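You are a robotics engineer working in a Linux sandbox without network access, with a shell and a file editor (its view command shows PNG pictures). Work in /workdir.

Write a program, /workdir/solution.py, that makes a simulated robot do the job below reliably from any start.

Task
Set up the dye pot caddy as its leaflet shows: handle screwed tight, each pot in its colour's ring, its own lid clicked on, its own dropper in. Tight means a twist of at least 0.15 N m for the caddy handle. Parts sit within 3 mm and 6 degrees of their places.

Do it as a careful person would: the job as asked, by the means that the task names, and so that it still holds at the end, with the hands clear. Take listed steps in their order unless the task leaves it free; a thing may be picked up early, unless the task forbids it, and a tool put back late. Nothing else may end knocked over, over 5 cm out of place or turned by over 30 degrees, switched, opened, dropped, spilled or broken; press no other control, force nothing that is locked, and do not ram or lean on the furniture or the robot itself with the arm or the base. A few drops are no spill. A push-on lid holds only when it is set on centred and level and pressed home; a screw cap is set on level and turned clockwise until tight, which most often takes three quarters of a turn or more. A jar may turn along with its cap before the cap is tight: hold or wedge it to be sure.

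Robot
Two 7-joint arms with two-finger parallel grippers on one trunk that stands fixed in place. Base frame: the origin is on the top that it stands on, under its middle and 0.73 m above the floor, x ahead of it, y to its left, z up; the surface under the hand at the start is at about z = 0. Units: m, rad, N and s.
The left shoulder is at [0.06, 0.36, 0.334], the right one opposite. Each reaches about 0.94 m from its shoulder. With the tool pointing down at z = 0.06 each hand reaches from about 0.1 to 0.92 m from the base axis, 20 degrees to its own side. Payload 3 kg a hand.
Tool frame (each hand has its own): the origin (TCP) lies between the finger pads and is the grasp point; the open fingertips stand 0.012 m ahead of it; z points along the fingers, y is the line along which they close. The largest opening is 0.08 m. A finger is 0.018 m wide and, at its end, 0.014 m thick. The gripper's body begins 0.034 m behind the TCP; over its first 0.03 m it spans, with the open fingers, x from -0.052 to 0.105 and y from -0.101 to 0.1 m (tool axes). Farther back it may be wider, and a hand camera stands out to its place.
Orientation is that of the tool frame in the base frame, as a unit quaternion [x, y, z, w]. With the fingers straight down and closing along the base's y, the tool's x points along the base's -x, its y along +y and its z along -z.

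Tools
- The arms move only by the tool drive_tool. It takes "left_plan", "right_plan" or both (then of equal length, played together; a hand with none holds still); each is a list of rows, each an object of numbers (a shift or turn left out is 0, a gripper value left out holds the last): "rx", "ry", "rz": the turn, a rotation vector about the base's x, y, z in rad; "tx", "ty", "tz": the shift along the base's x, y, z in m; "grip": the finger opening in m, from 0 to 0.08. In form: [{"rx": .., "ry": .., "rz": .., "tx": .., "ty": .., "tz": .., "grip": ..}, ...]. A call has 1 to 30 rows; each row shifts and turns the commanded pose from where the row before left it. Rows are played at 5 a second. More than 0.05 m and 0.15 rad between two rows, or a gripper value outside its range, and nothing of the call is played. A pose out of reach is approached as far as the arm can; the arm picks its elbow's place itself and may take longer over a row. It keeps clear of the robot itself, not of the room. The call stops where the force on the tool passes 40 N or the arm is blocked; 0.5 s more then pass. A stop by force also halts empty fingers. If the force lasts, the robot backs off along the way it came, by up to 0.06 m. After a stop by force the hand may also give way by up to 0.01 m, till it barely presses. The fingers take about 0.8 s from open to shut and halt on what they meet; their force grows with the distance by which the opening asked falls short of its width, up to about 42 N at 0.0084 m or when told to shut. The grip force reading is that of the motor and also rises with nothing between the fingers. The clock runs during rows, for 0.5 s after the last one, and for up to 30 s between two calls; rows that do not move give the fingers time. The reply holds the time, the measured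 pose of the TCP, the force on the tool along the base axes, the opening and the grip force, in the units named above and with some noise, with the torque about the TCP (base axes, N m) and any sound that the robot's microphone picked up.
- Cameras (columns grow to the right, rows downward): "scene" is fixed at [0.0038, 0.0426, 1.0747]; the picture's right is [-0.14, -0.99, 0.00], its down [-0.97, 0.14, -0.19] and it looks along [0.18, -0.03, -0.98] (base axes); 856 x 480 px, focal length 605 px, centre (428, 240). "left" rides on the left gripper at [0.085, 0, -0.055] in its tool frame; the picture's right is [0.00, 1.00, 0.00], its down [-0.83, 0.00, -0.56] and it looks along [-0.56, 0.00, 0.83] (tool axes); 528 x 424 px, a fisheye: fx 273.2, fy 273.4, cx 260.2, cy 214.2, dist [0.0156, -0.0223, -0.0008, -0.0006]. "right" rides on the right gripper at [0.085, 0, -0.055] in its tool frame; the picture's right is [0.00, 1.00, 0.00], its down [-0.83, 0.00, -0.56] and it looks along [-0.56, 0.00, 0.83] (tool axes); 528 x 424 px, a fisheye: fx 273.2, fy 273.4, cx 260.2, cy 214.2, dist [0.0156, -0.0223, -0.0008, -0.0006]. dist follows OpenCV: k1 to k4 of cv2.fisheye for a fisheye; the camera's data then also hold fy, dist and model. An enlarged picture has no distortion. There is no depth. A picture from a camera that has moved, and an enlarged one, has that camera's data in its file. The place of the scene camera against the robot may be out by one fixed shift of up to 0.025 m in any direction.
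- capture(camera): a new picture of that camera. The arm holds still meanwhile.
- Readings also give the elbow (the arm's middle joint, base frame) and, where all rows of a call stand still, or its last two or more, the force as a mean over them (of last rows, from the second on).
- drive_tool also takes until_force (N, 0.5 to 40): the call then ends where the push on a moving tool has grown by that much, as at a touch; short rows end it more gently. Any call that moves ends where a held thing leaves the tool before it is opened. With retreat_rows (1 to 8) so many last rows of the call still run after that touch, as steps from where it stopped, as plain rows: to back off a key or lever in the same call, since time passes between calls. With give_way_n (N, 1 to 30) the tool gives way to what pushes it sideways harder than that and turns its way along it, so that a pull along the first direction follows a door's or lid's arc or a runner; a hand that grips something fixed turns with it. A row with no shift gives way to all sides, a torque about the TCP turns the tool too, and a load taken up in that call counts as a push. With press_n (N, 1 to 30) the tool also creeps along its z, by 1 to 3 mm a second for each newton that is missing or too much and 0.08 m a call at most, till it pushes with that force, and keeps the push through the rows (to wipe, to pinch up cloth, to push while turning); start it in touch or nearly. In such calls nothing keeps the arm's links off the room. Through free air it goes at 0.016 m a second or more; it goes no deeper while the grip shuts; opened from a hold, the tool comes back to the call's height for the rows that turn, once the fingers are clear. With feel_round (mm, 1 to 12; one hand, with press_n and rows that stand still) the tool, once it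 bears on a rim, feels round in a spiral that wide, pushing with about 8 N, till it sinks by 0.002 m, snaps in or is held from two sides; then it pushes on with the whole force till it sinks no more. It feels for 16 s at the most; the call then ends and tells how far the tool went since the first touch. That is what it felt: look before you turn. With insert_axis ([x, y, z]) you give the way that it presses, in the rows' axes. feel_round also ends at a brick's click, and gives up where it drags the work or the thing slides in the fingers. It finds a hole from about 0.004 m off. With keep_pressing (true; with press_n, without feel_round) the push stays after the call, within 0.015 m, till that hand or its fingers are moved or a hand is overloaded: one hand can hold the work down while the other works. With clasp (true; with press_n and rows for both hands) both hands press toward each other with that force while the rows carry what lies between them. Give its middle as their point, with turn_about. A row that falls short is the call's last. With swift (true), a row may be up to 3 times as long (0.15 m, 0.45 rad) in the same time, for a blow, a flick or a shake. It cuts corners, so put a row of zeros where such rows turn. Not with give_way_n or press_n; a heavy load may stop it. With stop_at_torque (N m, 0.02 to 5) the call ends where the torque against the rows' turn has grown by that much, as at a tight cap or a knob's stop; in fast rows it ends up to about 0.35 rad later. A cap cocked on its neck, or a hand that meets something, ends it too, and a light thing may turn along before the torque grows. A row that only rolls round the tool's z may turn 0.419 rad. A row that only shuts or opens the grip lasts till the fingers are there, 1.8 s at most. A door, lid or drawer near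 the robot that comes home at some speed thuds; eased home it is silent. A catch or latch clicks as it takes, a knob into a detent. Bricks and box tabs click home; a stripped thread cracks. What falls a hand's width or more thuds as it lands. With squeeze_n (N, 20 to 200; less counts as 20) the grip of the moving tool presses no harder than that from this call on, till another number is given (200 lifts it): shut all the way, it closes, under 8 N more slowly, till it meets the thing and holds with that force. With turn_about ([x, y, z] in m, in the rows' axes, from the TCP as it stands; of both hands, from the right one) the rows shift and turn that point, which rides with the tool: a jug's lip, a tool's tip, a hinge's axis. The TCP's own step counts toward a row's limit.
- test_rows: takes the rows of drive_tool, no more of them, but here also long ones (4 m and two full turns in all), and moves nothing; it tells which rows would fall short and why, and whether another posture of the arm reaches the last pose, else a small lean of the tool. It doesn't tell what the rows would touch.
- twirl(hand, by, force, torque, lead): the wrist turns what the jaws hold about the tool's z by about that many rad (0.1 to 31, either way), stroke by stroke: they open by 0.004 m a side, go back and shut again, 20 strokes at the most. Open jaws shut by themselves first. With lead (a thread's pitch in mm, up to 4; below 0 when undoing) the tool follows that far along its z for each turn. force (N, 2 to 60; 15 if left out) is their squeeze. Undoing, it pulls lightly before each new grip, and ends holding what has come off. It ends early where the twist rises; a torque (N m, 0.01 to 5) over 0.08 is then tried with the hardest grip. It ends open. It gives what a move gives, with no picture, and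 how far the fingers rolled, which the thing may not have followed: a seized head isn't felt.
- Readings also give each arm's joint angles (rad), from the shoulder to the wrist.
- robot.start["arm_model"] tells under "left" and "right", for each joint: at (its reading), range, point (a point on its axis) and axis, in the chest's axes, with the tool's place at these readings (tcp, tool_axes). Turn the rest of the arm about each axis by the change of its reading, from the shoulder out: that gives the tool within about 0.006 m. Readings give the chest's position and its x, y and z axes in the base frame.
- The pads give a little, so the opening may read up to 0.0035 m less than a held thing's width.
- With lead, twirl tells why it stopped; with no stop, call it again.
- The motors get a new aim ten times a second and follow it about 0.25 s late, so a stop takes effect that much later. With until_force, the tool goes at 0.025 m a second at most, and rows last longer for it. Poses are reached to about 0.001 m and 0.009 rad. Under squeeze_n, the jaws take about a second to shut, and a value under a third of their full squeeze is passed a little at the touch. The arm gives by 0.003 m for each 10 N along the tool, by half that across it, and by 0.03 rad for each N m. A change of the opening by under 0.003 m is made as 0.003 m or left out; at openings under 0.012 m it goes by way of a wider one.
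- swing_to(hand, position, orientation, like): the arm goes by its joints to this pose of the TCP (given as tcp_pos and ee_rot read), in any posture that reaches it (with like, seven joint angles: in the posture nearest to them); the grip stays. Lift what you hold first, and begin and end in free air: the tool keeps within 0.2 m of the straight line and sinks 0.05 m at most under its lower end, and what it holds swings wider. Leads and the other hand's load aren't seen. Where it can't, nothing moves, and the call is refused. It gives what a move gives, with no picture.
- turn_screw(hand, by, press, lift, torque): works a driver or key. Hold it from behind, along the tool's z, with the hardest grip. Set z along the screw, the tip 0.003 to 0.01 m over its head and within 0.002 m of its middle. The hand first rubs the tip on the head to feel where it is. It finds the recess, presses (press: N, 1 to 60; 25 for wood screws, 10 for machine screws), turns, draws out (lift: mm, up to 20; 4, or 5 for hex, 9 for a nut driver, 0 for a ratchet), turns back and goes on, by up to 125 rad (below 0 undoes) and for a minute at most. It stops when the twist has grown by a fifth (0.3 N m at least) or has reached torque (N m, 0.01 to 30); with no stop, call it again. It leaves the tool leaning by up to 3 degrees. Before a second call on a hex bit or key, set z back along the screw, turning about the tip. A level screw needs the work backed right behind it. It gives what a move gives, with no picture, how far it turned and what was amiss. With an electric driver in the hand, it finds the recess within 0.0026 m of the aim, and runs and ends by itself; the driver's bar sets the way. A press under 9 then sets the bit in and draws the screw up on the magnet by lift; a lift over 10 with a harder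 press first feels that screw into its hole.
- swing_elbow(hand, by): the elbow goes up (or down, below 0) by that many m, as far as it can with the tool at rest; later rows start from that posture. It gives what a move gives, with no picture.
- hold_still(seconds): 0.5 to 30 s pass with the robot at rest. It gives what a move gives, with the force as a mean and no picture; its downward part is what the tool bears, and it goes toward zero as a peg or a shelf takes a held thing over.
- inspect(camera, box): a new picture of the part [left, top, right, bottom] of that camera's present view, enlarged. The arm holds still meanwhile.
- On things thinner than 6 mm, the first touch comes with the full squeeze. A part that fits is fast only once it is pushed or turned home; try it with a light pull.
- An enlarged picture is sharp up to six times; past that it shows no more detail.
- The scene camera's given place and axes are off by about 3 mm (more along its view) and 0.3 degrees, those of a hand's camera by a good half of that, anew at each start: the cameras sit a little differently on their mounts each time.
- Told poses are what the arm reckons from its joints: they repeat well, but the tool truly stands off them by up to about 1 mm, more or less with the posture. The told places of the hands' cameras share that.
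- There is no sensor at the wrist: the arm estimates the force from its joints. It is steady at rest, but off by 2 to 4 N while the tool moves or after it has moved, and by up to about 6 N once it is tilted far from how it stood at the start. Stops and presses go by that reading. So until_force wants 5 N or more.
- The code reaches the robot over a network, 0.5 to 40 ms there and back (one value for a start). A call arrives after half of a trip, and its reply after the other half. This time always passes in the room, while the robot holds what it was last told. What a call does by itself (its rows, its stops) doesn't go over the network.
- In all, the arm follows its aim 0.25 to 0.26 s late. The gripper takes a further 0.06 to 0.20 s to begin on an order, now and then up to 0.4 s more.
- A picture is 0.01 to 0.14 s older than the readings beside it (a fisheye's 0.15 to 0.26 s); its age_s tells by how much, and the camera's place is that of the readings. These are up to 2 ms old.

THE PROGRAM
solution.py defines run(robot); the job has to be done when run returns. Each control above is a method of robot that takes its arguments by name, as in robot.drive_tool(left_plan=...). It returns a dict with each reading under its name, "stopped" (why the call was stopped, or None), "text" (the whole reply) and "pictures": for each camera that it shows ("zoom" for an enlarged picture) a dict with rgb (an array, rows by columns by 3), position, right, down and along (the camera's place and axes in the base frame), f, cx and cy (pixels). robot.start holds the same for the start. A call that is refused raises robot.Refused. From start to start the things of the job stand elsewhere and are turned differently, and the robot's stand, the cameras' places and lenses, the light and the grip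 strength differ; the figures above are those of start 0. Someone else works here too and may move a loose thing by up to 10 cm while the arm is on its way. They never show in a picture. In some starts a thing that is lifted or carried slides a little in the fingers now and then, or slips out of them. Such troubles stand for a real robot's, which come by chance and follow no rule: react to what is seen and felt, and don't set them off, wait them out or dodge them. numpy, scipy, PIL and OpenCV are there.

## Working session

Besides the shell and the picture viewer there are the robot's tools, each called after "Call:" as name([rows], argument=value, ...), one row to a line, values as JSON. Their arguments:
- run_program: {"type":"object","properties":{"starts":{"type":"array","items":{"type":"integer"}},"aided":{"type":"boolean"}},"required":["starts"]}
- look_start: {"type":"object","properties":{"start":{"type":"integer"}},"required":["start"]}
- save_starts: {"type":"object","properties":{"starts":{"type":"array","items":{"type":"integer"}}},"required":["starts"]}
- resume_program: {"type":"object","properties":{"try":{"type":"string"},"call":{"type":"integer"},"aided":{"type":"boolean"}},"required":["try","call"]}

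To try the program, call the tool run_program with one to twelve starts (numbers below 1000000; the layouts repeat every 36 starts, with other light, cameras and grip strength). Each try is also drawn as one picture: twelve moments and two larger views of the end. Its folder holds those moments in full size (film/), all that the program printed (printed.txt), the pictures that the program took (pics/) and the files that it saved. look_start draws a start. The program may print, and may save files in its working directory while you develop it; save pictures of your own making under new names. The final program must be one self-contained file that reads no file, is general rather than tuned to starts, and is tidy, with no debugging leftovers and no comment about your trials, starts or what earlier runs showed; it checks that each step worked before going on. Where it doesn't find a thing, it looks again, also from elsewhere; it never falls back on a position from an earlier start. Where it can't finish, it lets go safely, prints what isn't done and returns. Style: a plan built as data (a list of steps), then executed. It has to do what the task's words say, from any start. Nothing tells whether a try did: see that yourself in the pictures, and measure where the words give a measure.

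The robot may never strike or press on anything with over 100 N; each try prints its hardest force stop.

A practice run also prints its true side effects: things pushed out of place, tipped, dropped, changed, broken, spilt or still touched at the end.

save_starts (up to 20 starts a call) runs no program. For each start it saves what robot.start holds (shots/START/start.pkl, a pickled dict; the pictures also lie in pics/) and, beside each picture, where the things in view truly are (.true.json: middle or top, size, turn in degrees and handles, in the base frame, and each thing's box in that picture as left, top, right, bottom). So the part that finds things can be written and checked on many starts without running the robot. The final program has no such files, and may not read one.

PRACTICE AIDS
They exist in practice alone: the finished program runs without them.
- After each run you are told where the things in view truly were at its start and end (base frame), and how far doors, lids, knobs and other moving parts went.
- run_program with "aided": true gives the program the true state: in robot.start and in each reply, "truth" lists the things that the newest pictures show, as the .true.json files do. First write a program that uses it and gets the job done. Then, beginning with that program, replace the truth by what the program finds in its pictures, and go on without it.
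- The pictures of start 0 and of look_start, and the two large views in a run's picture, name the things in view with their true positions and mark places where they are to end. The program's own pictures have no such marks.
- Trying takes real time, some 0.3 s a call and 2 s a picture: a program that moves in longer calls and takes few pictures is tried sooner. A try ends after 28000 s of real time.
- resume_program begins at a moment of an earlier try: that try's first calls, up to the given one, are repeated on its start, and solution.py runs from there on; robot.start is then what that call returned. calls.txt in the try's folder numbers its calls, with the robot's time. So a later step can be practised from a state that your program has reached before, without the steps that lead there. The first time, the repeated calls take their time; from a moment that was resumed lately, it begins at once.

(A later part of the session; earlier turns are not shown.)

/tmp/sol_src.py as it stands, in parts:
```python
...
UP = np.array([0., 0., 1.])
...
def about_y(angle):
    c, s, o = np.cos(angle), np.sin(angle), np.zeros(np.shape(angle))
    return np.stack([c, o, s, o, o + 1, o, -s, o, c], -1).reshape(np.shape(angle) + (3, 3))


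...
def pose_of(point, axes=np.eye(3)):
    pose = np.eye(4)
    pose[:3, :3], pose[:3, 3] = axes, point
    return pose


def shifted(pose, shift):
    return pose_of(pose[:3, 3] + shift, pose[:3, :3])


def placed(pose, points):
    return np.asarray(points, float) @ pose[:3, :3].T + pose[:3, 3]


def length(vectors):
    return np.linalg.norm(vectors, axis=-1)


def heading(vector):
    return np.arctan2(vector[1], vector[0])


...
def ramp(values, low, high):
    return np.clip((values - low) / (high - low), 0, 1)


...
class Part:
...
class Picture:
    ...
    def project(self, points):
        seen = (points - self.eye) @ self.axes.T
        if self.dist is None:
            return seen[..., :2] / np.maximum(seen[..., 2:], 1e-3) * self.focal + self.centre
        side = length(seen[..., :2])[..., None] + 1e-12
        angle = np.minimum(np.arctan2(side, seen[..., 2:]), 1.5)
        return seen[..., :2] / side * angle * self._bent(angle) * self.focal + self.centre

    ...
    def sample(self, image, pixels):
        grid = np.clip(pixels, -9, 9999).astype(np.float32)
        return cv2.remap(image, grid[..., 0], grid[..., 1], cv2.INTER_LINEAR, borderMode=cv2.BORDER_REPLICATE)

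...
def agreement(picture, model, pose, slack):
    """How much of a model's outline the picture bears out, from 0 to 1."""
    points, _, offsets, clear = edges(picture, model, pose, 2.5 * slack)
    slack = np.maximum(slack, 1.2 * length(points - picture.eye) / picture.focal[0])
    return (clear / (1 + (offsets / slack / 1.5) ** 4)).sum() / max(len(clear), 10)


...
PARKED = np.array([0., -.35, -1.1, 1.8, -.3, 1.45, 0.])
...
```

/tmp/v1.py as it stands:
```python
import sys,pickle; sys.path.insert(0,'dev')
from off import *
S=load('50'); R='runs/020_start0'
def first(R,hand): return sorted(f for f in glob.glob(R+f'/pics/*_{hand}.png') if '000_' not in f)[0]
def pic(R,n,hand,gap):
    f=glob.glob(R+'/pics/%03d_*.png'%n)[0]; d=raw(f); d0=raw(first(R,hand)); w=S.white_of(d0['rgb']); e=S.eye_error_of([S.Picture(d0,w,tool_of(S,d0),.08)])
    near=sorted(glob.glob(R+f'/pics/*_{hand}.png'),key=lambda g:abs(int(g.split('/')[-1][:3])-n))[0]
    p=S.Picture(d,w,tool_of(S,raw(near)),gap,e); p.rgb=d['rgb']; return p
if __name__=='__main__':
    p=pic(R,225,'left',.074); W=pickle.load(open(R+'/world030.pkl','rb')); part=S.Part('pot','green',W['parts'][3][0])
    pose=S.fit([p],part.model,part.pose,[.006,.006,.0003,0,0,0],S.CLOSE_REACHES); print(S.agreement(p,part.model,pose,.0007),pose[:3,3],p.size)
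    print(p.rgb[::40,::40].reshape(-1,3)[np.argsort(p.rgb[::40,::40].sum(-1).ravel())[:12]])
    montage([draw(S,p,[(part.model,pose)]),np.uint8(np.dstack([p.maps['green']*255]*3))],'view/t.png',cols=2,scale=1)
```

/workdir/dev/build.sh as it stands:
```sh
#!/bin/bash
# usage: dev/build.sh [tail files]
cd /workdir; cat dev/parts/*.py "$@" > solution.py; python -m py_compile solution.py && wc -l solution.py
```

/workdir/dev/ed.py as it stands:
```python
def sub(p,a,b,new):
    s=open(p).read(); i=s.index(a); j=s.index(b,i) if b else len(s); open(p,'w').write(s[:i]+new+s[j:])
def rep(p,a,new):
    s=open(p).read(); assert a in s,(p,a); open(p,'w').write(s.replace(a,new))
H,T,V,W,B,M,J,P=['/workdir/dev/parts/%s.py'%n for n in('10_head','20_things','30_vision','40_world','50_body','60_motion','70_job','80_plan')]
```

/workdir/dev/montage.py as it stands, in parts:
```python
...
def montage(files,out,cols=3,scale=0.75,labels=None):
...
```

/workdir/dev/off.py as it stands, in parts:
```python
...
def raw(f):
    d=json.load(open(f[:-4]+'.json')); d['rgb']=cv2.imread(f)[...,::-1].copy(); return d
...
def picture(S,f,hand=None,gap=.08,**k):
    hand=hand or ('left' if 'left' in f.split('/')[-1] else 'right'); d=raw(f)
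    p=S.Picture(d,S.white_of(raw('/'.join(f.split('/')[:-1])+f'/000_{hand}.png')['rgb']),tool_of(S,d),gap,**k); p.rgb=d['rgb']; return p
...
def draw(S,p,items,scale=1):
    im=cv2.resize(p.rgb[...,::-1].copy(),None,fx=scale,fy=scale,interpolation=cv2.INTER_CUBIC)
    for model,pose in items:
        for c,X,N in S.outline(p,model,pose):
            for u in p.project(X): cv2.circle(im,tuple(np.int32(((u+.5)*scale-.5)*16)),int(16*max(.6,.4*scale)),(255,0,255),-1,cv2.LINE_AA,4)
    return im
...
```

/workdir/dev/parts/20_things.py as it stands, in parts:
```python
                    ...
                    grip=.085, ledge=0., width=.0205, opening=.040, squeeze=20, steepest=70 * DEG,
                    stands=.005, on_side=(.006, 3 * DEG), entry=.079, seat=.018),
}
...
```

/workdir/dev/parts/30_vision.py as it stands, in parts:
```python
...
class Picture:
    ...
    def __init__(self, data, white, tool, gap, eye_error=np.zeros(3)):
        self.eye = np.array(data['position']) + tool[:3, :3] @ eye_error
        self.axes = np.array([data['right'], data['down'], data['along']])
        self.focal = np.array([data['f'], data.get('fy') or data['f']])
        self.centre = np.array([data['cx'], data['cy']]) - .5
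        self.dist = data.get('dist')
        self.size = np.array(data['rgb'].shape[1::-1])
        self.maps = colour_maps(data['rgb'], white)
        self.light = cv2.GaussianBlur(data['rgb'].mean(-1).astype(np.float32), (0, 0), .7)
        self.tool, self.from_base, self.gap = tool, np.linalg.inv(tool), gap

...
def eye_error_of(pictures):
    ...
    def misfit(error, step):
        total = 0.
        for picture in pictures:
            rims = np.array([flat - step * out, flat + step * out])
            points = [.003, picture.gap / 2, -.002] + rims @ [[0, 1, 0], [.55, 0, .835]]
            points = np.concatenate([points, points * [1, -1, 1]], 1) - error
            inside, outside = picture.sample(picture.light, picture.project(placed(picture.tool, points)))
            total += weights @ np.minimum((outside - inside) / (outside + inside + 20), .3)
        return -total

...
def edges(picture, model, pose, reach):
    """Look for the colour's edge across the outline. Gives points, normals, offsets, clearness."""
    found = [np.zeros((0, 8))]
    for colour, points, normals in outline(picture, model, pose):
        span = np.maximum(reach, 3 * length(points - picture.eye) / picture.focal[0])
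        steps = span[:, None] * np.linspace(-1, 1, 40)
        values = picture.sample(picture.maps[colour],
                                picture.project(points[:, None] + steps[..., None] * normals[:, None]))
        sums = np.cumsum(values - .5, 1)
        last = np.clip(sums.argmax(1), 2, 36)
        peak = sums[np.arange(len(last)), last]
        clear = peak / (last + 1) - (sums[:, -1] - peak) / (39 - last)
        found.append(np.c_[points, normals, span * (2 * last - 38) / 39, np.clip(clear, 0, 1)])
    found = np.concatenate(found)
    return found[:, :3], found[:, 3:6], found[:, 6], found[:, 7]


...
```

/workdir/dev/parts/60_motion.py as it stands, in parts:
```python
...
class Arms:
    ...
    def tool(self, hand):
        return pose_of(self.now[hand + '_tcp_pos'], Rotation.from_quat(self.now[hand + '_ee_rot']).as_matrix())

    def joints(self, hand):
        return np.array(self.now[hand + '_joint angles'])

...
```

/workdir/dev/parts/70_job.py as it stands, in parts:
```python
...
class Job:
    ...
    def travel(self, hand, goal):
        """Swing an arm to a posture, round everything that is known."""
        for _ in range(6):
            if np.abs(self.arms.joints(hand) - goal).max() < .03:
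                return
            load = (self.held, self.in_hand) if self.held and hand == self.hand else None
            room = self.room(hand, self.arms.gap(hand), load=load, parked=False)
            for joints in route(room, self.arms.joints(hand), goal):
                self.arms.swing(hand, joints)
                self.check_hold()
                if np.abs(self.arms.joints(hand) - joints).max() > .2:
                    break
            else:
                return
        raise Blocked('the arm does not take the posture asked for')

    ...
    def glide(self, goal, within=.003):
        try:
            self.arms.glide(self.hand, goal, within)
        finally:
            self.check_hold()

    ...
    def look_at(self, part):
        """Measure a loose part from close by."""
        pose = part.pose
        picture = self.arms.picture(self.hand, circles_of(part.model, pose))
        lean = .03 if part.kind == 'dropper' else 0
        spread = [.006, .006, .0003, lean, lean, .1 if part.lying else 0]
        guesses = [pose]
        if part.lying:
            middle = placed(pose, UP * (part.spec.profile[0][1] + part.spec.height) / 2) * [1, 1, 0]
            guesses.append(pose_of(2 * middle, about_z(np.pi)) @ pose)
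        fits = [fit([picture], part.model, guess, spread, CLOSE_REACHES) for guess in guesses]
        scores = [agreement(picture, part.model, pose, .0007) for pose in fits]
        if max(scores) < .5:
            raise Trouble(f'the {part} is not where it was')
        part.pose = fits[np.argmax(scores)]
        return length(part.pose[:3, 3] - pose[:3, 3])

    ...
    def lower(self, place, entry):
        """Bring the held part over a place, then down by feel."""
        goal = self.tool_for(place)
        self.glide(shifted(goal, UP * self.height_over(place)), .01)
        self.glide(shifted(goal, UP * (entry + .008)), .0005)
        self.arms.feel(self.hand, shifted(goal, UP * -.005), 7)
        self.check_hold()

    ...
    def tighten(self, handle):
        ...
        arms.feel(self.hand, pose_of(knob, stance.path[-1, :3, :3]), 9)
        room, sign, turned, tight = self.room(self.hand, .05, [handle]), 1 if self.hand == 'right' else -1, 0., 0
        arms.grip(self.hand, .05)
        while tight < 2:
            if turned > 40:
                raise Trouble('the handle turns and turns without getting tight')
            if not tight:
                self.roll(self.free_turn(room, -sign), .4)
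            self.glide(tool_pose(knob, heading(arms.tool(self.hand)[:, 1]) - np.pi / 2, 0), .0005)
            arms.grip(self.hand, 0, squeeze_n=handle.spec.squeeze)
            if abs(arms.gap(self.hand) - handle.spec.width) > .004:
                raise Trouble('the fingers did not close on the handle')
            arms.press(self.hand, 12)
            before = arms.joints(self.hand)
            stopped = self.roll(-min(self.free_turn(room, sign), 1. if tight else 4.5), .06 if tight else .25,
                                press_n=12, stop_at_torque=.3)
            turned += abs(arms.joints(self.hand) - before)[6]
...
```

View /workdir/view/t.png

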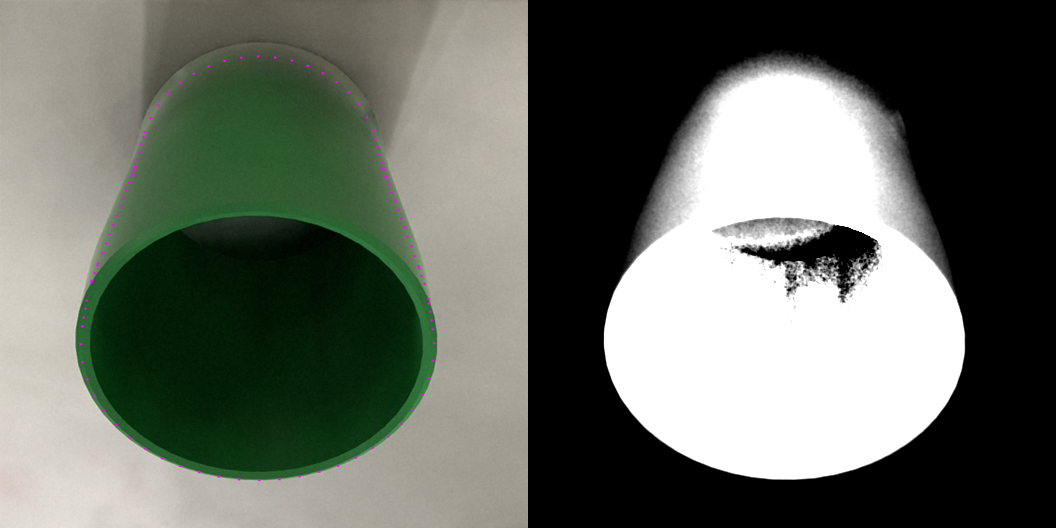

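```bash
cd /workdir && awk '($1>=379 && $1<=387)|| $1==130 || $1==135' runs/020_start0/log.txt | sed -E 's/ +/ /g' | cut -c1-420; grep take_stance runs/020_start0/log.txt | sed -E 's/ +/ /g' | awk '$1>340' | cut -c1-110
```

```text
 130 205.6 drive l [ 0. 0. 0. 0. 0. -4.5] {'press_n': 12, 'stop_at_torque': 0.3} -> p [ 0.3431 -0.1595 0.1442] F [-0. 0. 0.] gap 0.0347 STOP: stopped in row 5 (left hand): the torque grew by the amount asked; the commanded pose is now the measured one tq [-0.06, -0.01, 0.32]
 135 212.0 drive l [ 0. 0. 0. 0. 0. -1.] {'press_n': 12, 'stop_at_torque': 0.3} -> p [ 0.344 -0.1595 0.1442] F [-1. -1. 0.] gap 0.0347 STOP: stopped in row 2 (left hand): the torque grew by the amount asked; the commanded pose is now the measured one tq [0.26, -0.07, 0.3]
 380 567.5 capture r 
 381 567.5 inspect r {'box': [198, 111, 320, 233]} 
 381 567.5 look_at red lid moved 1.1 mm ERR(mm) [ 0.8 1.8 -0.7] tilt 0 yaw -135.0 
 382 569.1 drive r [-0.0065 0.0096 -0.0339 0.0003 -0.0026 -0.0021] -> p [0.1431 0.2291 0.0666] F [-0. 2. -1.] gap 0.04 
 383 570.4 drive r [-0.0002 0.0008 0.0009 0.0003 -0.0026 -0.0021] -> p [0.1429 0.2301 0.0679] F [-0. 3. 1.] gap 0.04 
 384 573.7 drive r [-0.0091 0.0117 -0.0417 0.0008 0.0051 0.0062] {'until_force': 9} -> p [0.1334 0.242 0.0268] F [0. 2. 3.] gap 0.04 
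 385 575.9 drive r [0 0 0 0 0 0] {'squeeze_n': 30} -> p [0.1338 0.2417 0.027 ] F [ 1. 3. -0.] gap 0.017 
 386 577.6 drive r [ 0.0166 -0.0216 0.0743 0.0031 -0.0022 0.0004] -> p [0.1493 0.2203 0.1014] F [ 0. 2. -2.] gap 0.017 
 387 577.6 inspect r {'box': [172, 175, 348, 351]} 
 387 577.6 look_in_hand [ 9.5805 0.0346 25.7715] axis [-0.3367 -0.0013 -0.9416]
 387 577.6 look_in_hand [ 6.0375 -0.1025 28.7418] axis [-0.2844 -0.0008 -0.9587] ERR(mm) [-2.7 4.2 -1.7] tilt 0 yaw -136.0 
 387 577.6 take True 
 343 517.2 take_stance left yaw -158 tilt -10 roll 0 cost 1.36 q [ 0.88 0.32 0.45 2.31 0.08 0.52 -1.51] 
 348 526.0 take_stance left yaw -67 tilt 10 roll 0 cost 1.09 q [ 0.68 0.07 0.16 2.59 -0.11 0.66 -0.24] 
 357 538.1 take_stance left yaw -187 tilt 10 roll -0 cost 0.57 q [ 1.01 0.06 0.12 2.41 -0.28 0.59 -1.91] 
 378 566.5 take_stance right yaw -232 tilt -20 roll 0 cost 1.51 q [ 0.82 0.51 0.56 2.24 0.08 0.25 -1.01] 
 390 581.8 take_stance right yaw -210 tilt -17 roll -0 cost 0.14 q [ 0.32 -0.23 -0. 2.69 0.27 0.9 -2.51] 
 405 609.9 take_stance left yaw -218 tilt -10 roll 0 cost 1.22 q [ 0.58 0.02 0.53 2.74 0.13 0.54 -2.8 ] 
 417 628.3 take_stance left yaw 1 tilt -10 roll -0 cost 0.28 q [ 1.15 0.32 0.08 2.03 -0.27 0.75 1.44] 
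 433 652.5 take_stance right yaw -135 tilt -20 roll 0 cost 3.52 q [ 0.83 0.21 0.5 2.49 0.11 0.77 -2.69] 
 444 665.7 take_stance right yaw -104 tilt -20 roll 0 cost 0.39 q [ 1.05 -0.18 -0.15 2.62 -0.19 1.03 -3.43] 
 458 686.0 take_stance right yaw 82 tilt -10 roll 0 cost 0.82 q [ 0.9 0.45 0.21 1.95 -0.05 0.59 -0.32] 
 470 701.2 take_stance right yaw -202 tilt -12 roll -1 cost 0.16 q [ 0.4 -0.26 -0.06 2.73 0.2 0.83 -2.56] 
 484 725.3 take_stance left yaw 60 tilt 10 roll 0 cost 1.42 q [ 0.24 -0.33 -0.16 2.9 0.17 0.66 0.99] 
 497 743.7 take_stance left yaw -187 tilt 9 roll -0 cost 0.24 q [ 1.06 0.32 0.17 2.04 -0.3 0.74 -1.83] 
 510 762.4 take_stance left yaw -165 tilt -10 roll 0 cost 0.88 q [ 0.2 -0.31 0.06 2.85 0.15 0.75 -2.75] 
 521 776.6 take_stance left yaw -89 tilt -9 roll -1 cost 0.13 q [ 0.76 0.07 0.33 2.42 0.12 0.51 -0.58] 
```

```bash
cd /workdir && cat > /tmp/v2.py <<'EOF'
import sys; sys.path.insert(0,'/tmp')
from v1 import *
import subprocess
def nth(n):
    k=int(subprocess.getoutput(f'grep -E "    (inspect|capture)" {R}/log.txt | awk \'$1<={n}\' | wc -l'))
    return int(sorted(f for f in glob.glob(R+'/pics/*.png') if '000_' not in f)[k-1].split('/')[-1][:3])
ims=[]
for n,hand,col,ih,t in ((387,'right','red',[9.58,0,25.77],-.3434),(413,'left','yellow',[3.45,0,25.89],-.1713),(441,'right','blue',[8.7,-.4,25.65],-.347)):
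    f=glob.glob(R+'/pics/%03d_*.png'%nth(n))[0]; d=raw(f); p=pic(R,nth(n),hand,.017)
    # tool from the zoom's eye and the previous capture's axes
    T=p.tool.copy(); T[:3,3]=np.array(d['position'])-T[:3,:3]@[.085,0,-.055]; p.tool=T; p.from_base=np.linalg.inv(T)
    part=S.Part('lid',col); pose=T@S.pose_of(np.array(ih)/1e3,S.about_y(np.pi-t))
    print((np.linalg.inv(T)@pose)[:3,2], S.agreement(p,part.model,pose,.0005))
    ims+=[draw(S,p,[(part.model,pose)]),np.uint8(np.dstack([p.maps[col]*255]*3))]
montage(ims[::2]+ims[1::2],'view/t.png',cols=3,scale=.9)
EOF
python /tmp/v2.py
```

```text
[-3.36690524e-01  2.71114792e-18 -9.41615362e-01] 0.0
[-1.70463466e-01  2.47216076e-18 -9.85363997e-01] 0.5569188242410833
[-3.40078151e-01 -3.24035089e-18 -9.40397178e-01] 0.0019446440125271884
```

View /workdir/view/t.png

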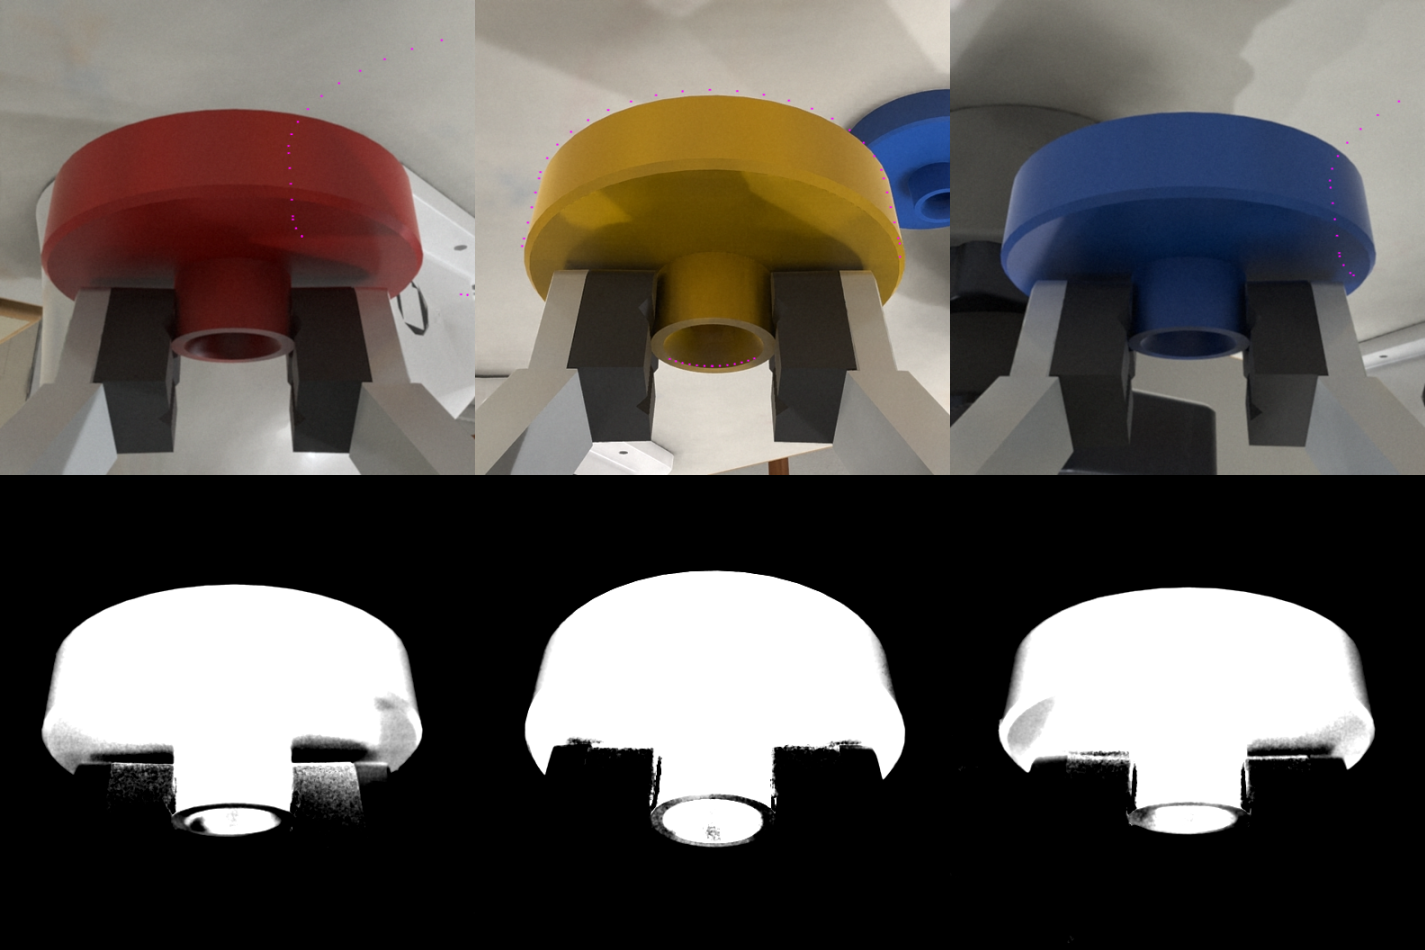

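```bash
cd /workdir && python - <<'EOF'
import sys; sys.path.insert(0,'/workdir/dev')
from ed import *
rep(V,"        self.light = cv2.GaussianBlur(data['rgb'].mean(-1).astype(np.float32), (0, 0), .7)\n","        self.smooth = cv2.GaussianBlur(data['rgb'].astype(np.float32), (0, 0), .7)\n")
rep(V,"inside, outside = picture.sample(picture.light, picture.project(placed(picture.tool, points)))","inside, outside = picture.sample(picture.smooth, picture.project(placed(picture.tool, points))).mean(-1)")
sub(V,"        values = picture.sample(picture.maps[colour],","        sums = ",'''        pixels = picture.project(points[:, None] + steps[..., None] * normals[:, None])
        values = picture.sample(picture.maps[colour], pixels)
        if picture.dist is None and reach < .0025:      # seen edge-on, a glossy wall mirrors what is round it
            rgb = picture.sample(picture.smooth, pixels)
            values = np.maximum(values, ramp(length(rgb - rgb[:, -6:].mean(1, keepdims=True)), 9, 22))
''')
rep(J,"scores = [agreement(picture, part.model, pose, .0007) for pose in fits]\n        if max(scores) < .5:","scores = [agreement(picture, part.model, pose, .0012) for pose in fits]\n        if max(scores) < .4:")
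rep(J,"if np.abs(self.arms.joints(hand) - goal).max() < .03:","if np.abs(self.arms.joints(hand) - goal).max() < (.1 if goal is PARKED else .02):")
rep(T,"entry=.079, seat=.018","entry=.079, seat=.019")
rep(J,"self.glide(shifted(goal, UP * (entry + .008)), .0005)","self.glide(shifted(goal, UP * (entry + .008)), .0008)")
rep(J,"heading(arms.tool(self.hand)[:, 1]) - np.pi / 2, 0), .0005)","heading(arms.tool(self.hand)[:, 1]) - np.pi / 2, 0), .001)")
EOF
cat >> dev/tail.py <<'EOF'
_agreement = agreement
def agreement(picture, model, pose, slack):
    r = _agreement(picture, model, pose, slack)
    if picture.dist is None: _S.setdefault('scores', []).append('%.2f' % r)
    return r
_log0 = _log
def _log(*a):
    sc = _S.pop('scores', None); _log0(*a, *(['score', *sc] if sc else []))
EOF
dev/build.sh dev/tail.py
```

```text
1592 solution.py
```

Call:
run_program(starts=[3,4,10,26], aided=true)

```text
start 3: the program ran to its end; ended at 1032 s after 653 calls; force stops 1, the hardest at 40 N; side effects: none; picture: runs/021_start3/film.png
truly, at the start (base frame, m): pot caddy middle [0.193, -0.091, 0.019], turned -17.0 degrees; dye pot middle [0.151, -0.265, 0.029], turned -163.0 degrees; dropper middle [0.412, 0.088, 0.058], turned -73.0 degrees; dye pot middle [0.284, 0.13, 0.029], turned 52.0 degrees; dropper middle [0.382, 0.178, 0.058], turned -73.0 degrees; dye pot middle [0.465, -0.368, 0.029], turned 96.0 degrees; dropper middle [0.426, 0.042, 0.058], turned -73.0 degrees; dye pot middle [0.104, 0.139, 0.029], turned 34.0 degrees; dropper middle [0.396, 0.135, 0.058], turned -73.0 degrees; caddy handle middle [0.348, -0.43, 0.02], turned 3.0 degrees; pot lid middle [0.421, -0.143, 0.011], turned -10.0 degrees; pot lid middle [0.387, 0.291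, 0.011], turned 120.0 degrees; pot lid middle [0.273, -0.267, 0.011], turned -20.0 degrees; dye pot caddy leaflet middle [0.599, -0.071, 0.133], turned -94.0 degrees; dropper block middle [0.403, 0.111, 0.02], turned -73.0 degrees; plunger middle [0.42, -0.625, 0.063], turned 90.0 degrees
truly, at the end (base frame, m): pot caddy middle [0.193, -0.091, 0.019], turned -16.0 degrees; dye pot middle [0.155, -0.023, 0.037], turned 90.0 degrees; dropper middle [0.186, 0.119, 0.011], turned 18.0 degrees; dye pot middle [0.262, -0.053, 0.037], turned 58.0 degrees; dropper middle [0.382, 0.178, 0.058], turned -73.0 degrees; dye pot middle [0.125, -0.129, 0.037], turned 158.0 degrees; dropper middle [0.062, 0.009, 0.011], turned 169.0 degrees; dye pot middle [0.23, -0.159, 0.037], turned 60.0 degrees; dropper middle [0.23, -0.159, 0.072], turned 19.0 degrees; caddy handle middle [0.365, 0.423, 0.019], turned -70.0 degrees; pot lid middle [0.155, -0.023, 0.068], turned 101.0 degrees; pot lid middle [0.185, -0.352, 0.011], turned -176.0 degrees; pot lid middle [0.125, -0.129, 0.068], turned 57.0 degrees; pot lid middle [0.23, -0.159, 0.068], turned -15.0 degrees
stand the handle on its stud: stopped (right hand): the force on the tool passed its limit at 40 N (the readings are from after the stop); the commanded pose is now the measured one
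stand the handle on its stud: the handle is not in sight
stand the handle on its stud: the handle is not in sight
stand the handle on its stud: the handle is not in sight
stand the handle on its stud: the handle is not in sight
set the red pot in its ring: the red pot is not where it was
click the yellow lid on: no posture of the arms reaches it
click the yellow lid on: no posture of the arms reaches it
click the yellow lid on: no posture of the arms reaches it
click the yellow lid on: no posture of the arms reaches it
click the yellow lid on: no posture of the arms reaches it
put the blue dropper in: the blue dropper does not go home
NOT DONE: stand the handle on its stud
NOT DONE: screw the handle tight
NOT DONE: click the yellow lid on
NOT DONE: put the yellow dropper in

start 4: the program ran to its end; ended at 1278 s after 765 calls; force stops 0; side effects: none; picture: runs/021_start4/film.png
truly, at the start (base frame, m): pot caddy middle [0.204, -0.062, 0.019], turned 102.0 degrees; dye pot middle [0.403, -0.151, 0.029], turned 174.0 degrees; dropper middle [0.426, 0.099, 0.058], turned -94.0 degrees; dye pot middle [0.323, 0.295, 0.029], turned 143.0 degrees; dropper middle [0.431, 0.194, 0.058], turned -94.0 degrees; dye pot middle [0.458, -0.447, 0.029], turned -124.0 degrees; dropper middle [0.422, 0.051, 0.058], turned -94.0 degrees; dye pot middle [0.556, 0.178, 0.029], turned -83.0 degrees; dropper middle [0.428, 0.149, 0.058], turned -94.0 degrees; caddy handle middle [0.325, -0.345, 0.02], turned 77.0 degrees; pot lid middle [0.41, -0.071, 0.011], turned -93.0 degrees; pot lid middle [0.433, -0.295, 0.011], turned 156.0 degrees; pot lid middle [0.35, -0.518, 0.011], turned 145.0 degrees; dye pot caddy leaflet middle [0.617, -0.13, 0.133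], turned -88.0 degrees; dropper block middle [0.426, 0.123, 0.02], turned -94.0 degrees
truly, at the end (base frame, m): pot caddy middle [0.2, -0.07, 0.019], turned 105.0 degrees; dye pot middle [0.161, -0.137, 0.037], turned 144.0 degrees; dropper middle [0.16, -0.137, 0.072], turned 117.0 degrees; dye pot middle [0.131, -0.031, 0.037], turned -130.0 degrees; dropper middle [0.132, -0.031, 0.072], turned -113.0 degrees; dye pot middle [0.267, -0.109, 0.037], turned -128.0 degrees; dropper middle [0.268, -0.109, 0.072], turned 130.0 degrees; dye pot middle [0.239, -0.002, 0.037], turned 2.0 degrees; dropper middle [0.221, -0.027, 0.034], turned 74.0 degrees; caddy handle middle [0.2, -0.07, 0.091], turned 98.0 degrees; pot lid middle [0.161, -0.137, 0.068], turned 129.0 degrees; pot lid middle [0.131, -0.031, 0.068], turned 140.0 degrees; pot lid middle [0.267, -0.109, 0.068], turned -1.0 degrees; pot lid middle [0.239, -0.002, 0.068], turned 108.0 degrees
set the blue pot in its ring: the blue pot does not go home
put the red dropper in: the red dropper does not go home
put the yellow dropper in: the yellow dropper does not go home
put the green dropper in: the green dropper does not go home
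put the blue dropper in: the blue dropper does not go home
The caddy is set up.

start 10: the program ran to its end; ended at 1399 s after 882 calls; force stops 0; side effects: none; picture: runs/021_start10/film.png
truly, at the start (base frame, m): pot caddy middle [0.266, 0.155, 0.019], turned -77.0 degrees; dye pot middle [0.231, -0.131, 0.029], turned -76.0 degrees; dropper middle [0.421, 0.36, 0.058], turned -87.0 degrees; dye pot middle [0.534, 0.446, 0.029], turned 34.0 degrees; dropper middle [0.413, 0.455, 0.058], turned -87.0 degrees; dye pot middle [0.078, -0.185, 0.029], turned -98.0 degrees; dropper middle [0.423, 0.312, 0.058], turned -87.0 degrees; dye pot middle [0.328, 0.355, 0.029], turned -44.0 degrees; dropper middle [0.417, 0.41, 0.058], turned -87.0 degrees; caddy handle middle [0.428, 0.017, 0.02], turned 92.0 degrees; pot lid middle [0.249, 0.498, 0.011], turned -169.0 degrees; pot lid middle [0.501, -0.192, 0.011], turned -17.0 degrees; pot lid middle [0.06, 0.235, 0.011], turned 104.0 degrees; pot lid middle [0.244, -0.041, 0.011], turned -104.0 degrees; dye pot caddy leaflet middle [0.574, 0.14, 0.133], turned -90.0 degrees; dropper block middle [0.418, 0.384, 0.02], turned -87.0 degrees
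truly, at the end (base frame, m): pot caddy middle [0.264, 0.155, 0.019], turned -76.0 degrees; dye pot middle [0.294, 0.222, 0.043], turned -89.0 degrees; dropper middle [0.233, 0.242, 0.035], turned 7.0 degrees; dye pot middle [0.33, 0.115, 0.037], turned 12.0 degrees; dropper middle [0.33, 0.115, 0.072], turned -47.0 degrees; dye pot middle [0.196, 0.194, 0.037], turned 58.0 degrees; dropper middle [0.424, 0.312, 0.058], turned -87.0 degrees; dye pot middle [0.224, 0.088, 0.037], turned 19.0 degrees; dropper middle [0.224, 0.088, 0.072], turned 62.0 degrees; caddy handle middle [0.264, 0.155, 0.091], turned -132.0 degrees; pot lid middle [0.268, 0.224, 0.06], turned 140.0 degrees; pot lid middle [0.33, 0.115, 0.068], turned -120.0 degrees; pot lid middle [0.06, 0.235, 0.011], turned 104.0 degrees; pot lid middle [0.224, 0.088, 0.068], turned -125.0 degrees
stand the handle on its stud: the handle is not where it was
stand the handle on its stud: no posture of the arms reaches it
stand the handle on its stud: no posture of the arms reaches it
click the red lid on: the fingers did not close on the red lid
click the green lid on: no posture of the arms reaches it
click the green lid on: the green lid cannot be taken so that it fits its place
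click the green lid on: the green lid cannot be taken so that it fits its place
click the green lid on: the green lid cannot be taken so that it fits its place
click the green lid on: the green lid cannot be taken so that it fits its place
put the red dropper in: the red dropper does not go home
put the yellow dropper in: the yellow dropper does not go home
put the blue dropper in: the blue dropper does not go home
NOT DONE: click the green lid on
NOT DONE: put the green dropper in

start 26: the program ran to its end; ended at 1070 s after 653 calls; force stops 0; side effects: none; picture: runs/021_start26/film.png
truly, at the start (base frame, m): pot caddy middle [0.335, 0.01, 0.019], turned -100.0 degrees; dye pot middle [0.392, -0.204, 0.029], turned 113.0 degrees; dropper middle [0.371, 0.219, 0.058], turned -92.0 degrees; dye pot middle [0.578, 0.272, 0.029], turned -6.0 degrees; dropper middle [0.371, 0.314, 0.058], turned -92.0 degrees; dye pot middle [0.287, -0.326, 0.029], turned 76.0 degrees; dropper middle [0.369, 0.171, 0.058], turned -92.0 degrees; dye pot middle [0.482, 0.415, 0.029], turned 119.0 degrees; dropper middle [0.371, 0.269, 0.058], turned -92.0 degrees; caddy handle middle [0.103, -0.115, 0.02], turned 146.0 degrees; pot lid middle [0.213, 0.238, 0.011], turned 142.0 degrees; pot lid middle [0.162, -0.237, 0.011], turned -146.0 degrees; pot lid middle [0.238, 0.357, 0.011], turned 125.0 degrees; pot lid middle [0.122, 0.008, 0.011], turned -170.0 degrees; dye pot caddy leaflet middle [0.574, -0.013, 0.133], turned -90.0 degrees; dropper block middle [0.37, 0.244, 0.02], turned -92.0 degrees
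truly, at the end (base frame, m): pot caddy middle [0.332, 0.011, 0.019], turned -96.0 degrees; dye pot middle [0.391, 0.061, 0.037], turned -166.0 degrees; dropper middle [0.391, 0.06, 0.072], turned -76.0 degrees; dye pot middle [0.38, -0.04, 0.044], turned -151.0 degrees; dropper middle [0.381, -0.015, 0.085], turned -120.0 degrees; dye pot middle [0.282, 0.071, 0.037], turned 106.0 degrees; dropper middle [0.282, 0.071, 0.072], turned -133.0 degrees; dye pot middle [0.271, -0.037, 0.037], turned 42.0 degrees; dropper middle [0.271, -0.038, 0.072], turned 146.0 degrees; caddy handle middle [0.332, 0.011, 0.091], turned 159.0 degrees; pot lid middle [0.391, 0.061, 0.068], turned -176.0 degrees; pot lid middle [0.38, -0.021, 0.069], turned 157.0 degrees; pot lid middle [0.282, 0.071, 0.068], turned -10.0 degrees; pot lid middle [0.271, -0.037, 0.068], turned 20.0 degrees
put the red dropper in: the red dropper does not go home
put the green dropper in: the green dropper does not go home
put the blue dropper in: the blue dropper does not go home
The caddy is set up.
```

```bash
cd /workdir; R=runs/021_start3; awk '$1>=30 && $1<=75' $R/log.txt | grep -vE "capture|test_rows|inspect" | sed -E 's/ +/ /g' | cut -c1-200 | head -42; echo ...; grep -E "TROUBLE|REFUSED|survey" $R/log.txt | sed -E 's/ +/ /g' | cut -c1-200 | awk '!s[substr($0,index($0,$3),60)]++'
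```

```text
 31 36.8 survey handle:[ 0.347 -0.429]L red pot:[ 0.151 -0.264] yellow pot:[0.284 0.131] green pot:[ 0.465 -0.368] blue pot:[0.103 0.14 ] red lid:[ 0.421 -0.143] yellow lid:[ 0.184 -0.351] green lid:[
 31 36.8 fit_part ========== handle
 31 36.8 take handle 8 options
 32 51.7 drive r [0 0 0 0 0 0] -> p [ 0.3003 -0.0998 0.3303] F [-0. 0. 0.] gap 0.0374 
 33 53.8 swing r dq 0.02 -> p [ 0.41 -0.4443 0.0863] F [-1. 1. 0.] gap 0.0374 
 34 53.8 take_stance right yaw 3 tilt 35 roll 15 cost 1.51 q [-0.05 0.31 -0.2 2.38 0.1 1.12 -0.46] 
 35 53.8 look_at handle moved 1.9 mm ERR(mm) [ 0.7 1.6 -1.7] tilt 92 yaw 3.0 score 0.86 0.56
 36 55.5 drive r [-0.0184 0.0071 -0.0279 0.0049 0.0005 0.0017] -> p [ 0.3926 -0.4374 0.0593] F [-1. 1. 1.] gap 0.0374 
 37 56.8 drive r [-0.001 0.0002 -0.0009 -0.0036 0.0024 -0.004 ] -> p [ 0.3914 -0.4372 0.0582] F [-1. 0. 0.] gap 0.0374 
 38 60.0 drive r [-0.0255 0.0081 -0.0346 0.0018 -0.0062 0.0039] {'until_force': 9} -> p [ 0.3654 -0.4294 0.0238] F [-0. -0. 0.] gap 0.0374 
 39 61.3 drive r [0 0 0 0 0 0] {'squeeze_n': 200} -> p [ 0.3654 -0.4295 0.0238] F [-0. 0. 1.] gap 0.0208 
 40 63.0 drive r [ 0.0472 -0.0143 0.0631 -0.0034 0.0005 -0.0042] -> p [ 0.4134 -0.4436 0.0873] F [-2. 1. -1.] gap 0.0208 
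 41 63.0 look_in_hand [66.5844 0.6151 50.7084] axis [-0.8392 -0.0074 -0.5438]
 41 63.0 look_in_hand [69.7528 0.9647 47.4819] axis [-0.8496 -0.0084 -0.5273] ERR(mm) [0.9 0.5 1.9] tilt 92 yaw 13.0 score 0.86 0.95
 41 63.0 take True 
 41 63.0 put_down [0.44 0.44 0. ]
 42 66.5 swing r dq 0.03 -> p [ 0.4561 -0.0619 0.5088] F [-1. -2. -2.] gap 0.0205 
 43 69.6 swing r dq 0.02 -> p [0.4373 0.4379 0.1952] F [ 0. -1. -1.] gap 0.0205 
 44 69.6 take_stance right yaw 38 tilt -58 roll -0 cost 0.90 q [ 1.53 1.14 -0.68 1.16 -0.45 0.15 1.23] 
 47 70.7 look_in_hand [69.7528 0.9647 47.4819] axis [-0.8496 -0.0084 -0.5273]
 47 70.7 look_in_hand [70.4126 0.8332 45.406 ] axis [-0.8537 -0.0081 -0.5207] ERR(mm) [-3.1 -1.9 1.2] tilt 0 yaw -157.0 score 0.76 0.77
 48 72.8 drive r [ 0.0009 0.0008 -0.0992 0.0034 -0.0105 -0. ] -> p [0.4377 0.4383 0.0955] F [ 1. -1. -0.] gap 0.0205 
 49 74.1 drive r [ 0.0007 0.0003 0.0003 0.0017 0.006 -0.0025] -> p [0.4387 0.4387 0.0963] F [-0. -1. -0.] gap 0.0205 
 50 75.5 drive r [-0.0003 -0.0001 -0.0175 -0.004 0.0004 -0.0026] {'until_force': 7} -> p [0.4387 0.4389 0.0896] F [-1. -2. 0.] gap 0.0205 STOP: stopped in row 5 (right hand): the force on the tool cha
 51 76.7 drive r [-0.0003 -0.0003 -0.0108 -0.0071 0.0011 -0. ] {'until_force': 9} -> p [0.4382 0.4392 0.0899] F [-1. -2. -0.] gap 0.0205 STOP: stopped in row 3 (right hand): the force on the tool chan
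 52 77.9 drive r [0 0 0 0 0 0] -> p [0.4389 0.4384 0.0897] F [-1. -2. -1.] gap 0.0377 
 53 80.0 drive r [-0.055 -0.0404 0.0422 0. 0. 0. ] -> p [0.3843 0.3981 0.1319] F [ 0. -1. 1.] gap 0.0377 
 53 80.0 take handle 698 options
 54 84.1 swing r dq 0.02 -> p [0.4953 0.3037 0.4623] F [-1. -0. -1.] gap 0.0377 
 55 86.2 swing r dq 0.25 -> p [ 0.7297 -0.2042 0.7493] F [ 0. -1. -1.] gap 0.0377 STOP: stopped (right hand): the force on the tool passed its limit at 40 N (the readings are from after the stop); the
 55 86.2 take_stance TROUBLE stopped (right hand): the force on the tool passed its limit at 40 N (the readings are from after the stop); the commanded pose is now the measured one
 55 86.2 take TROUBLE stopped (right hand): the force on the tool passed its limit at 40 N (the readings are from after the stop); the commanded pose is now the measured one
 55 86.2 fit_part TROUBLE stopped (right hand): the force on the tool passed its limit at 40 N (the readings are from after the stop); the commanded pose is now the measured one
 55 86.2 recover !!!!!!
 56 87.7 drive r [0 0 0 0 0 0] -> p [ 0.7273 -0.2067 0.7494] F [-10. -10. -4.] gap 0.078 
 57 89.2 swing r dq 0.05 -> p [ 0.6532 -0.2427 0.6128] F [ 1. -1. -2.] gap 0.0801 
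 58 91.4 swing r dq 0.01 -> p [ 0.399 -0.5399 0.32 ] F [ 0. -0. 0.] gap 0.0801 
 61 94.2 swing r dq 0.06 -> p [ 0.4799 -0.3396 0.3296] F [ 1. -1. -0.] gap 0.0801 
 64 97.7 swing r dq 0.05 -> p [ 0.4397 -0.0404 0.3497] F [ 1. 0. -1.] gap 0.0801 
 67 100.8 swing r dq 0.05 -> p [ 0.3 -0.0997 0.3298] F [-0. 1. -0.] gap 0.0801 
 70 104.5 swing r dq 0.01 -> p [ 0.4902 -0.5197 0.5009] F [ 0. -0. -0.] gap 0.0801 
 71 105.9 swing r dq 0.04 -> p [ 0.2079 -0.8685 0.4968] F [ 0. -1. -1.] gap 0.0801 
...
 31 36.8 survey handle:[ 0.347 -0.429]L red pot:[ 0.151 -0.264] yellow pot:[0.284 0.131] green pot:[ 0.465 -0.368] blue pot:[0.103 0.14 ] red lid:[ 0.421 -0.143] yellow lid:[ 0.184 -0.351] green lid:[
 55 86.2 take_stance TROUBLE stopped (right hand): the force on the tool passed its limit at 40 N (the readings are from after the stop); the commanded pose is now the measured one
 55 86.2 take TROUBLE stopped (right hand): the force on the tool passed its limit at 40 N (the readings are from after the stop); the commanded pose is now the measured one
 55 86.2 fit_part TROUBLE stopped (right hand): the force on the tool passed its limit at 40 N (the readings are from after the stop); the commanded pose is now the measured one
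 83 117.9 survey handle:None red pot:[ 0.151 -0.264] yellow pot:[0.284 0.13 ] green pot:[ 0.465 -0.368] blue pot:[0.103 0.14 ] red lid:[ 0.421 -0.143] yellow lid:[ 0.184 -0.351] green lid:[0.387 0.291
 83 117.9 fit_part TROUBLE the handle is not in sight
 185 274.4 look_at TROUBLE the red pot is not where it was score 0.02
 185 274.4 take TROUBLE the red pot is not where it was
 185 274.4 fit_part TROUBLE the red pot is not where it was
 214 307.1 survey handle:None red pot:[ 0.178 -0.277] yellow pot:[0.284 0.13 ] green pot:[ 0.465 -0.368] blue pot:[0.103 0.14 ] red lid:[ 0.421 -0.143] yellow lid:[ 0.184 -0.351] green lid:[0.387 0.29
 344 513.2 take_stance TROUBLE no posture of the arms reaches it
 344 513.2 take TROUBLE no posture of the arms reaches it
 344 513.2 fit_part TROUBLE no posture of the arms reaches it
 374 546.4 survey handle:None red pot:HOME yellow pot:HOME green pot:HOME blue pot:HOME red lid:HOME yellow lid:[ 0.184 -0.351] green lid:[0.387 0.291] blue lid:[ 0.272 -0.266] red dropper:[0.412 0.08
 594 941.5 fit_part TROUBLE the blue dropper does not go home
```

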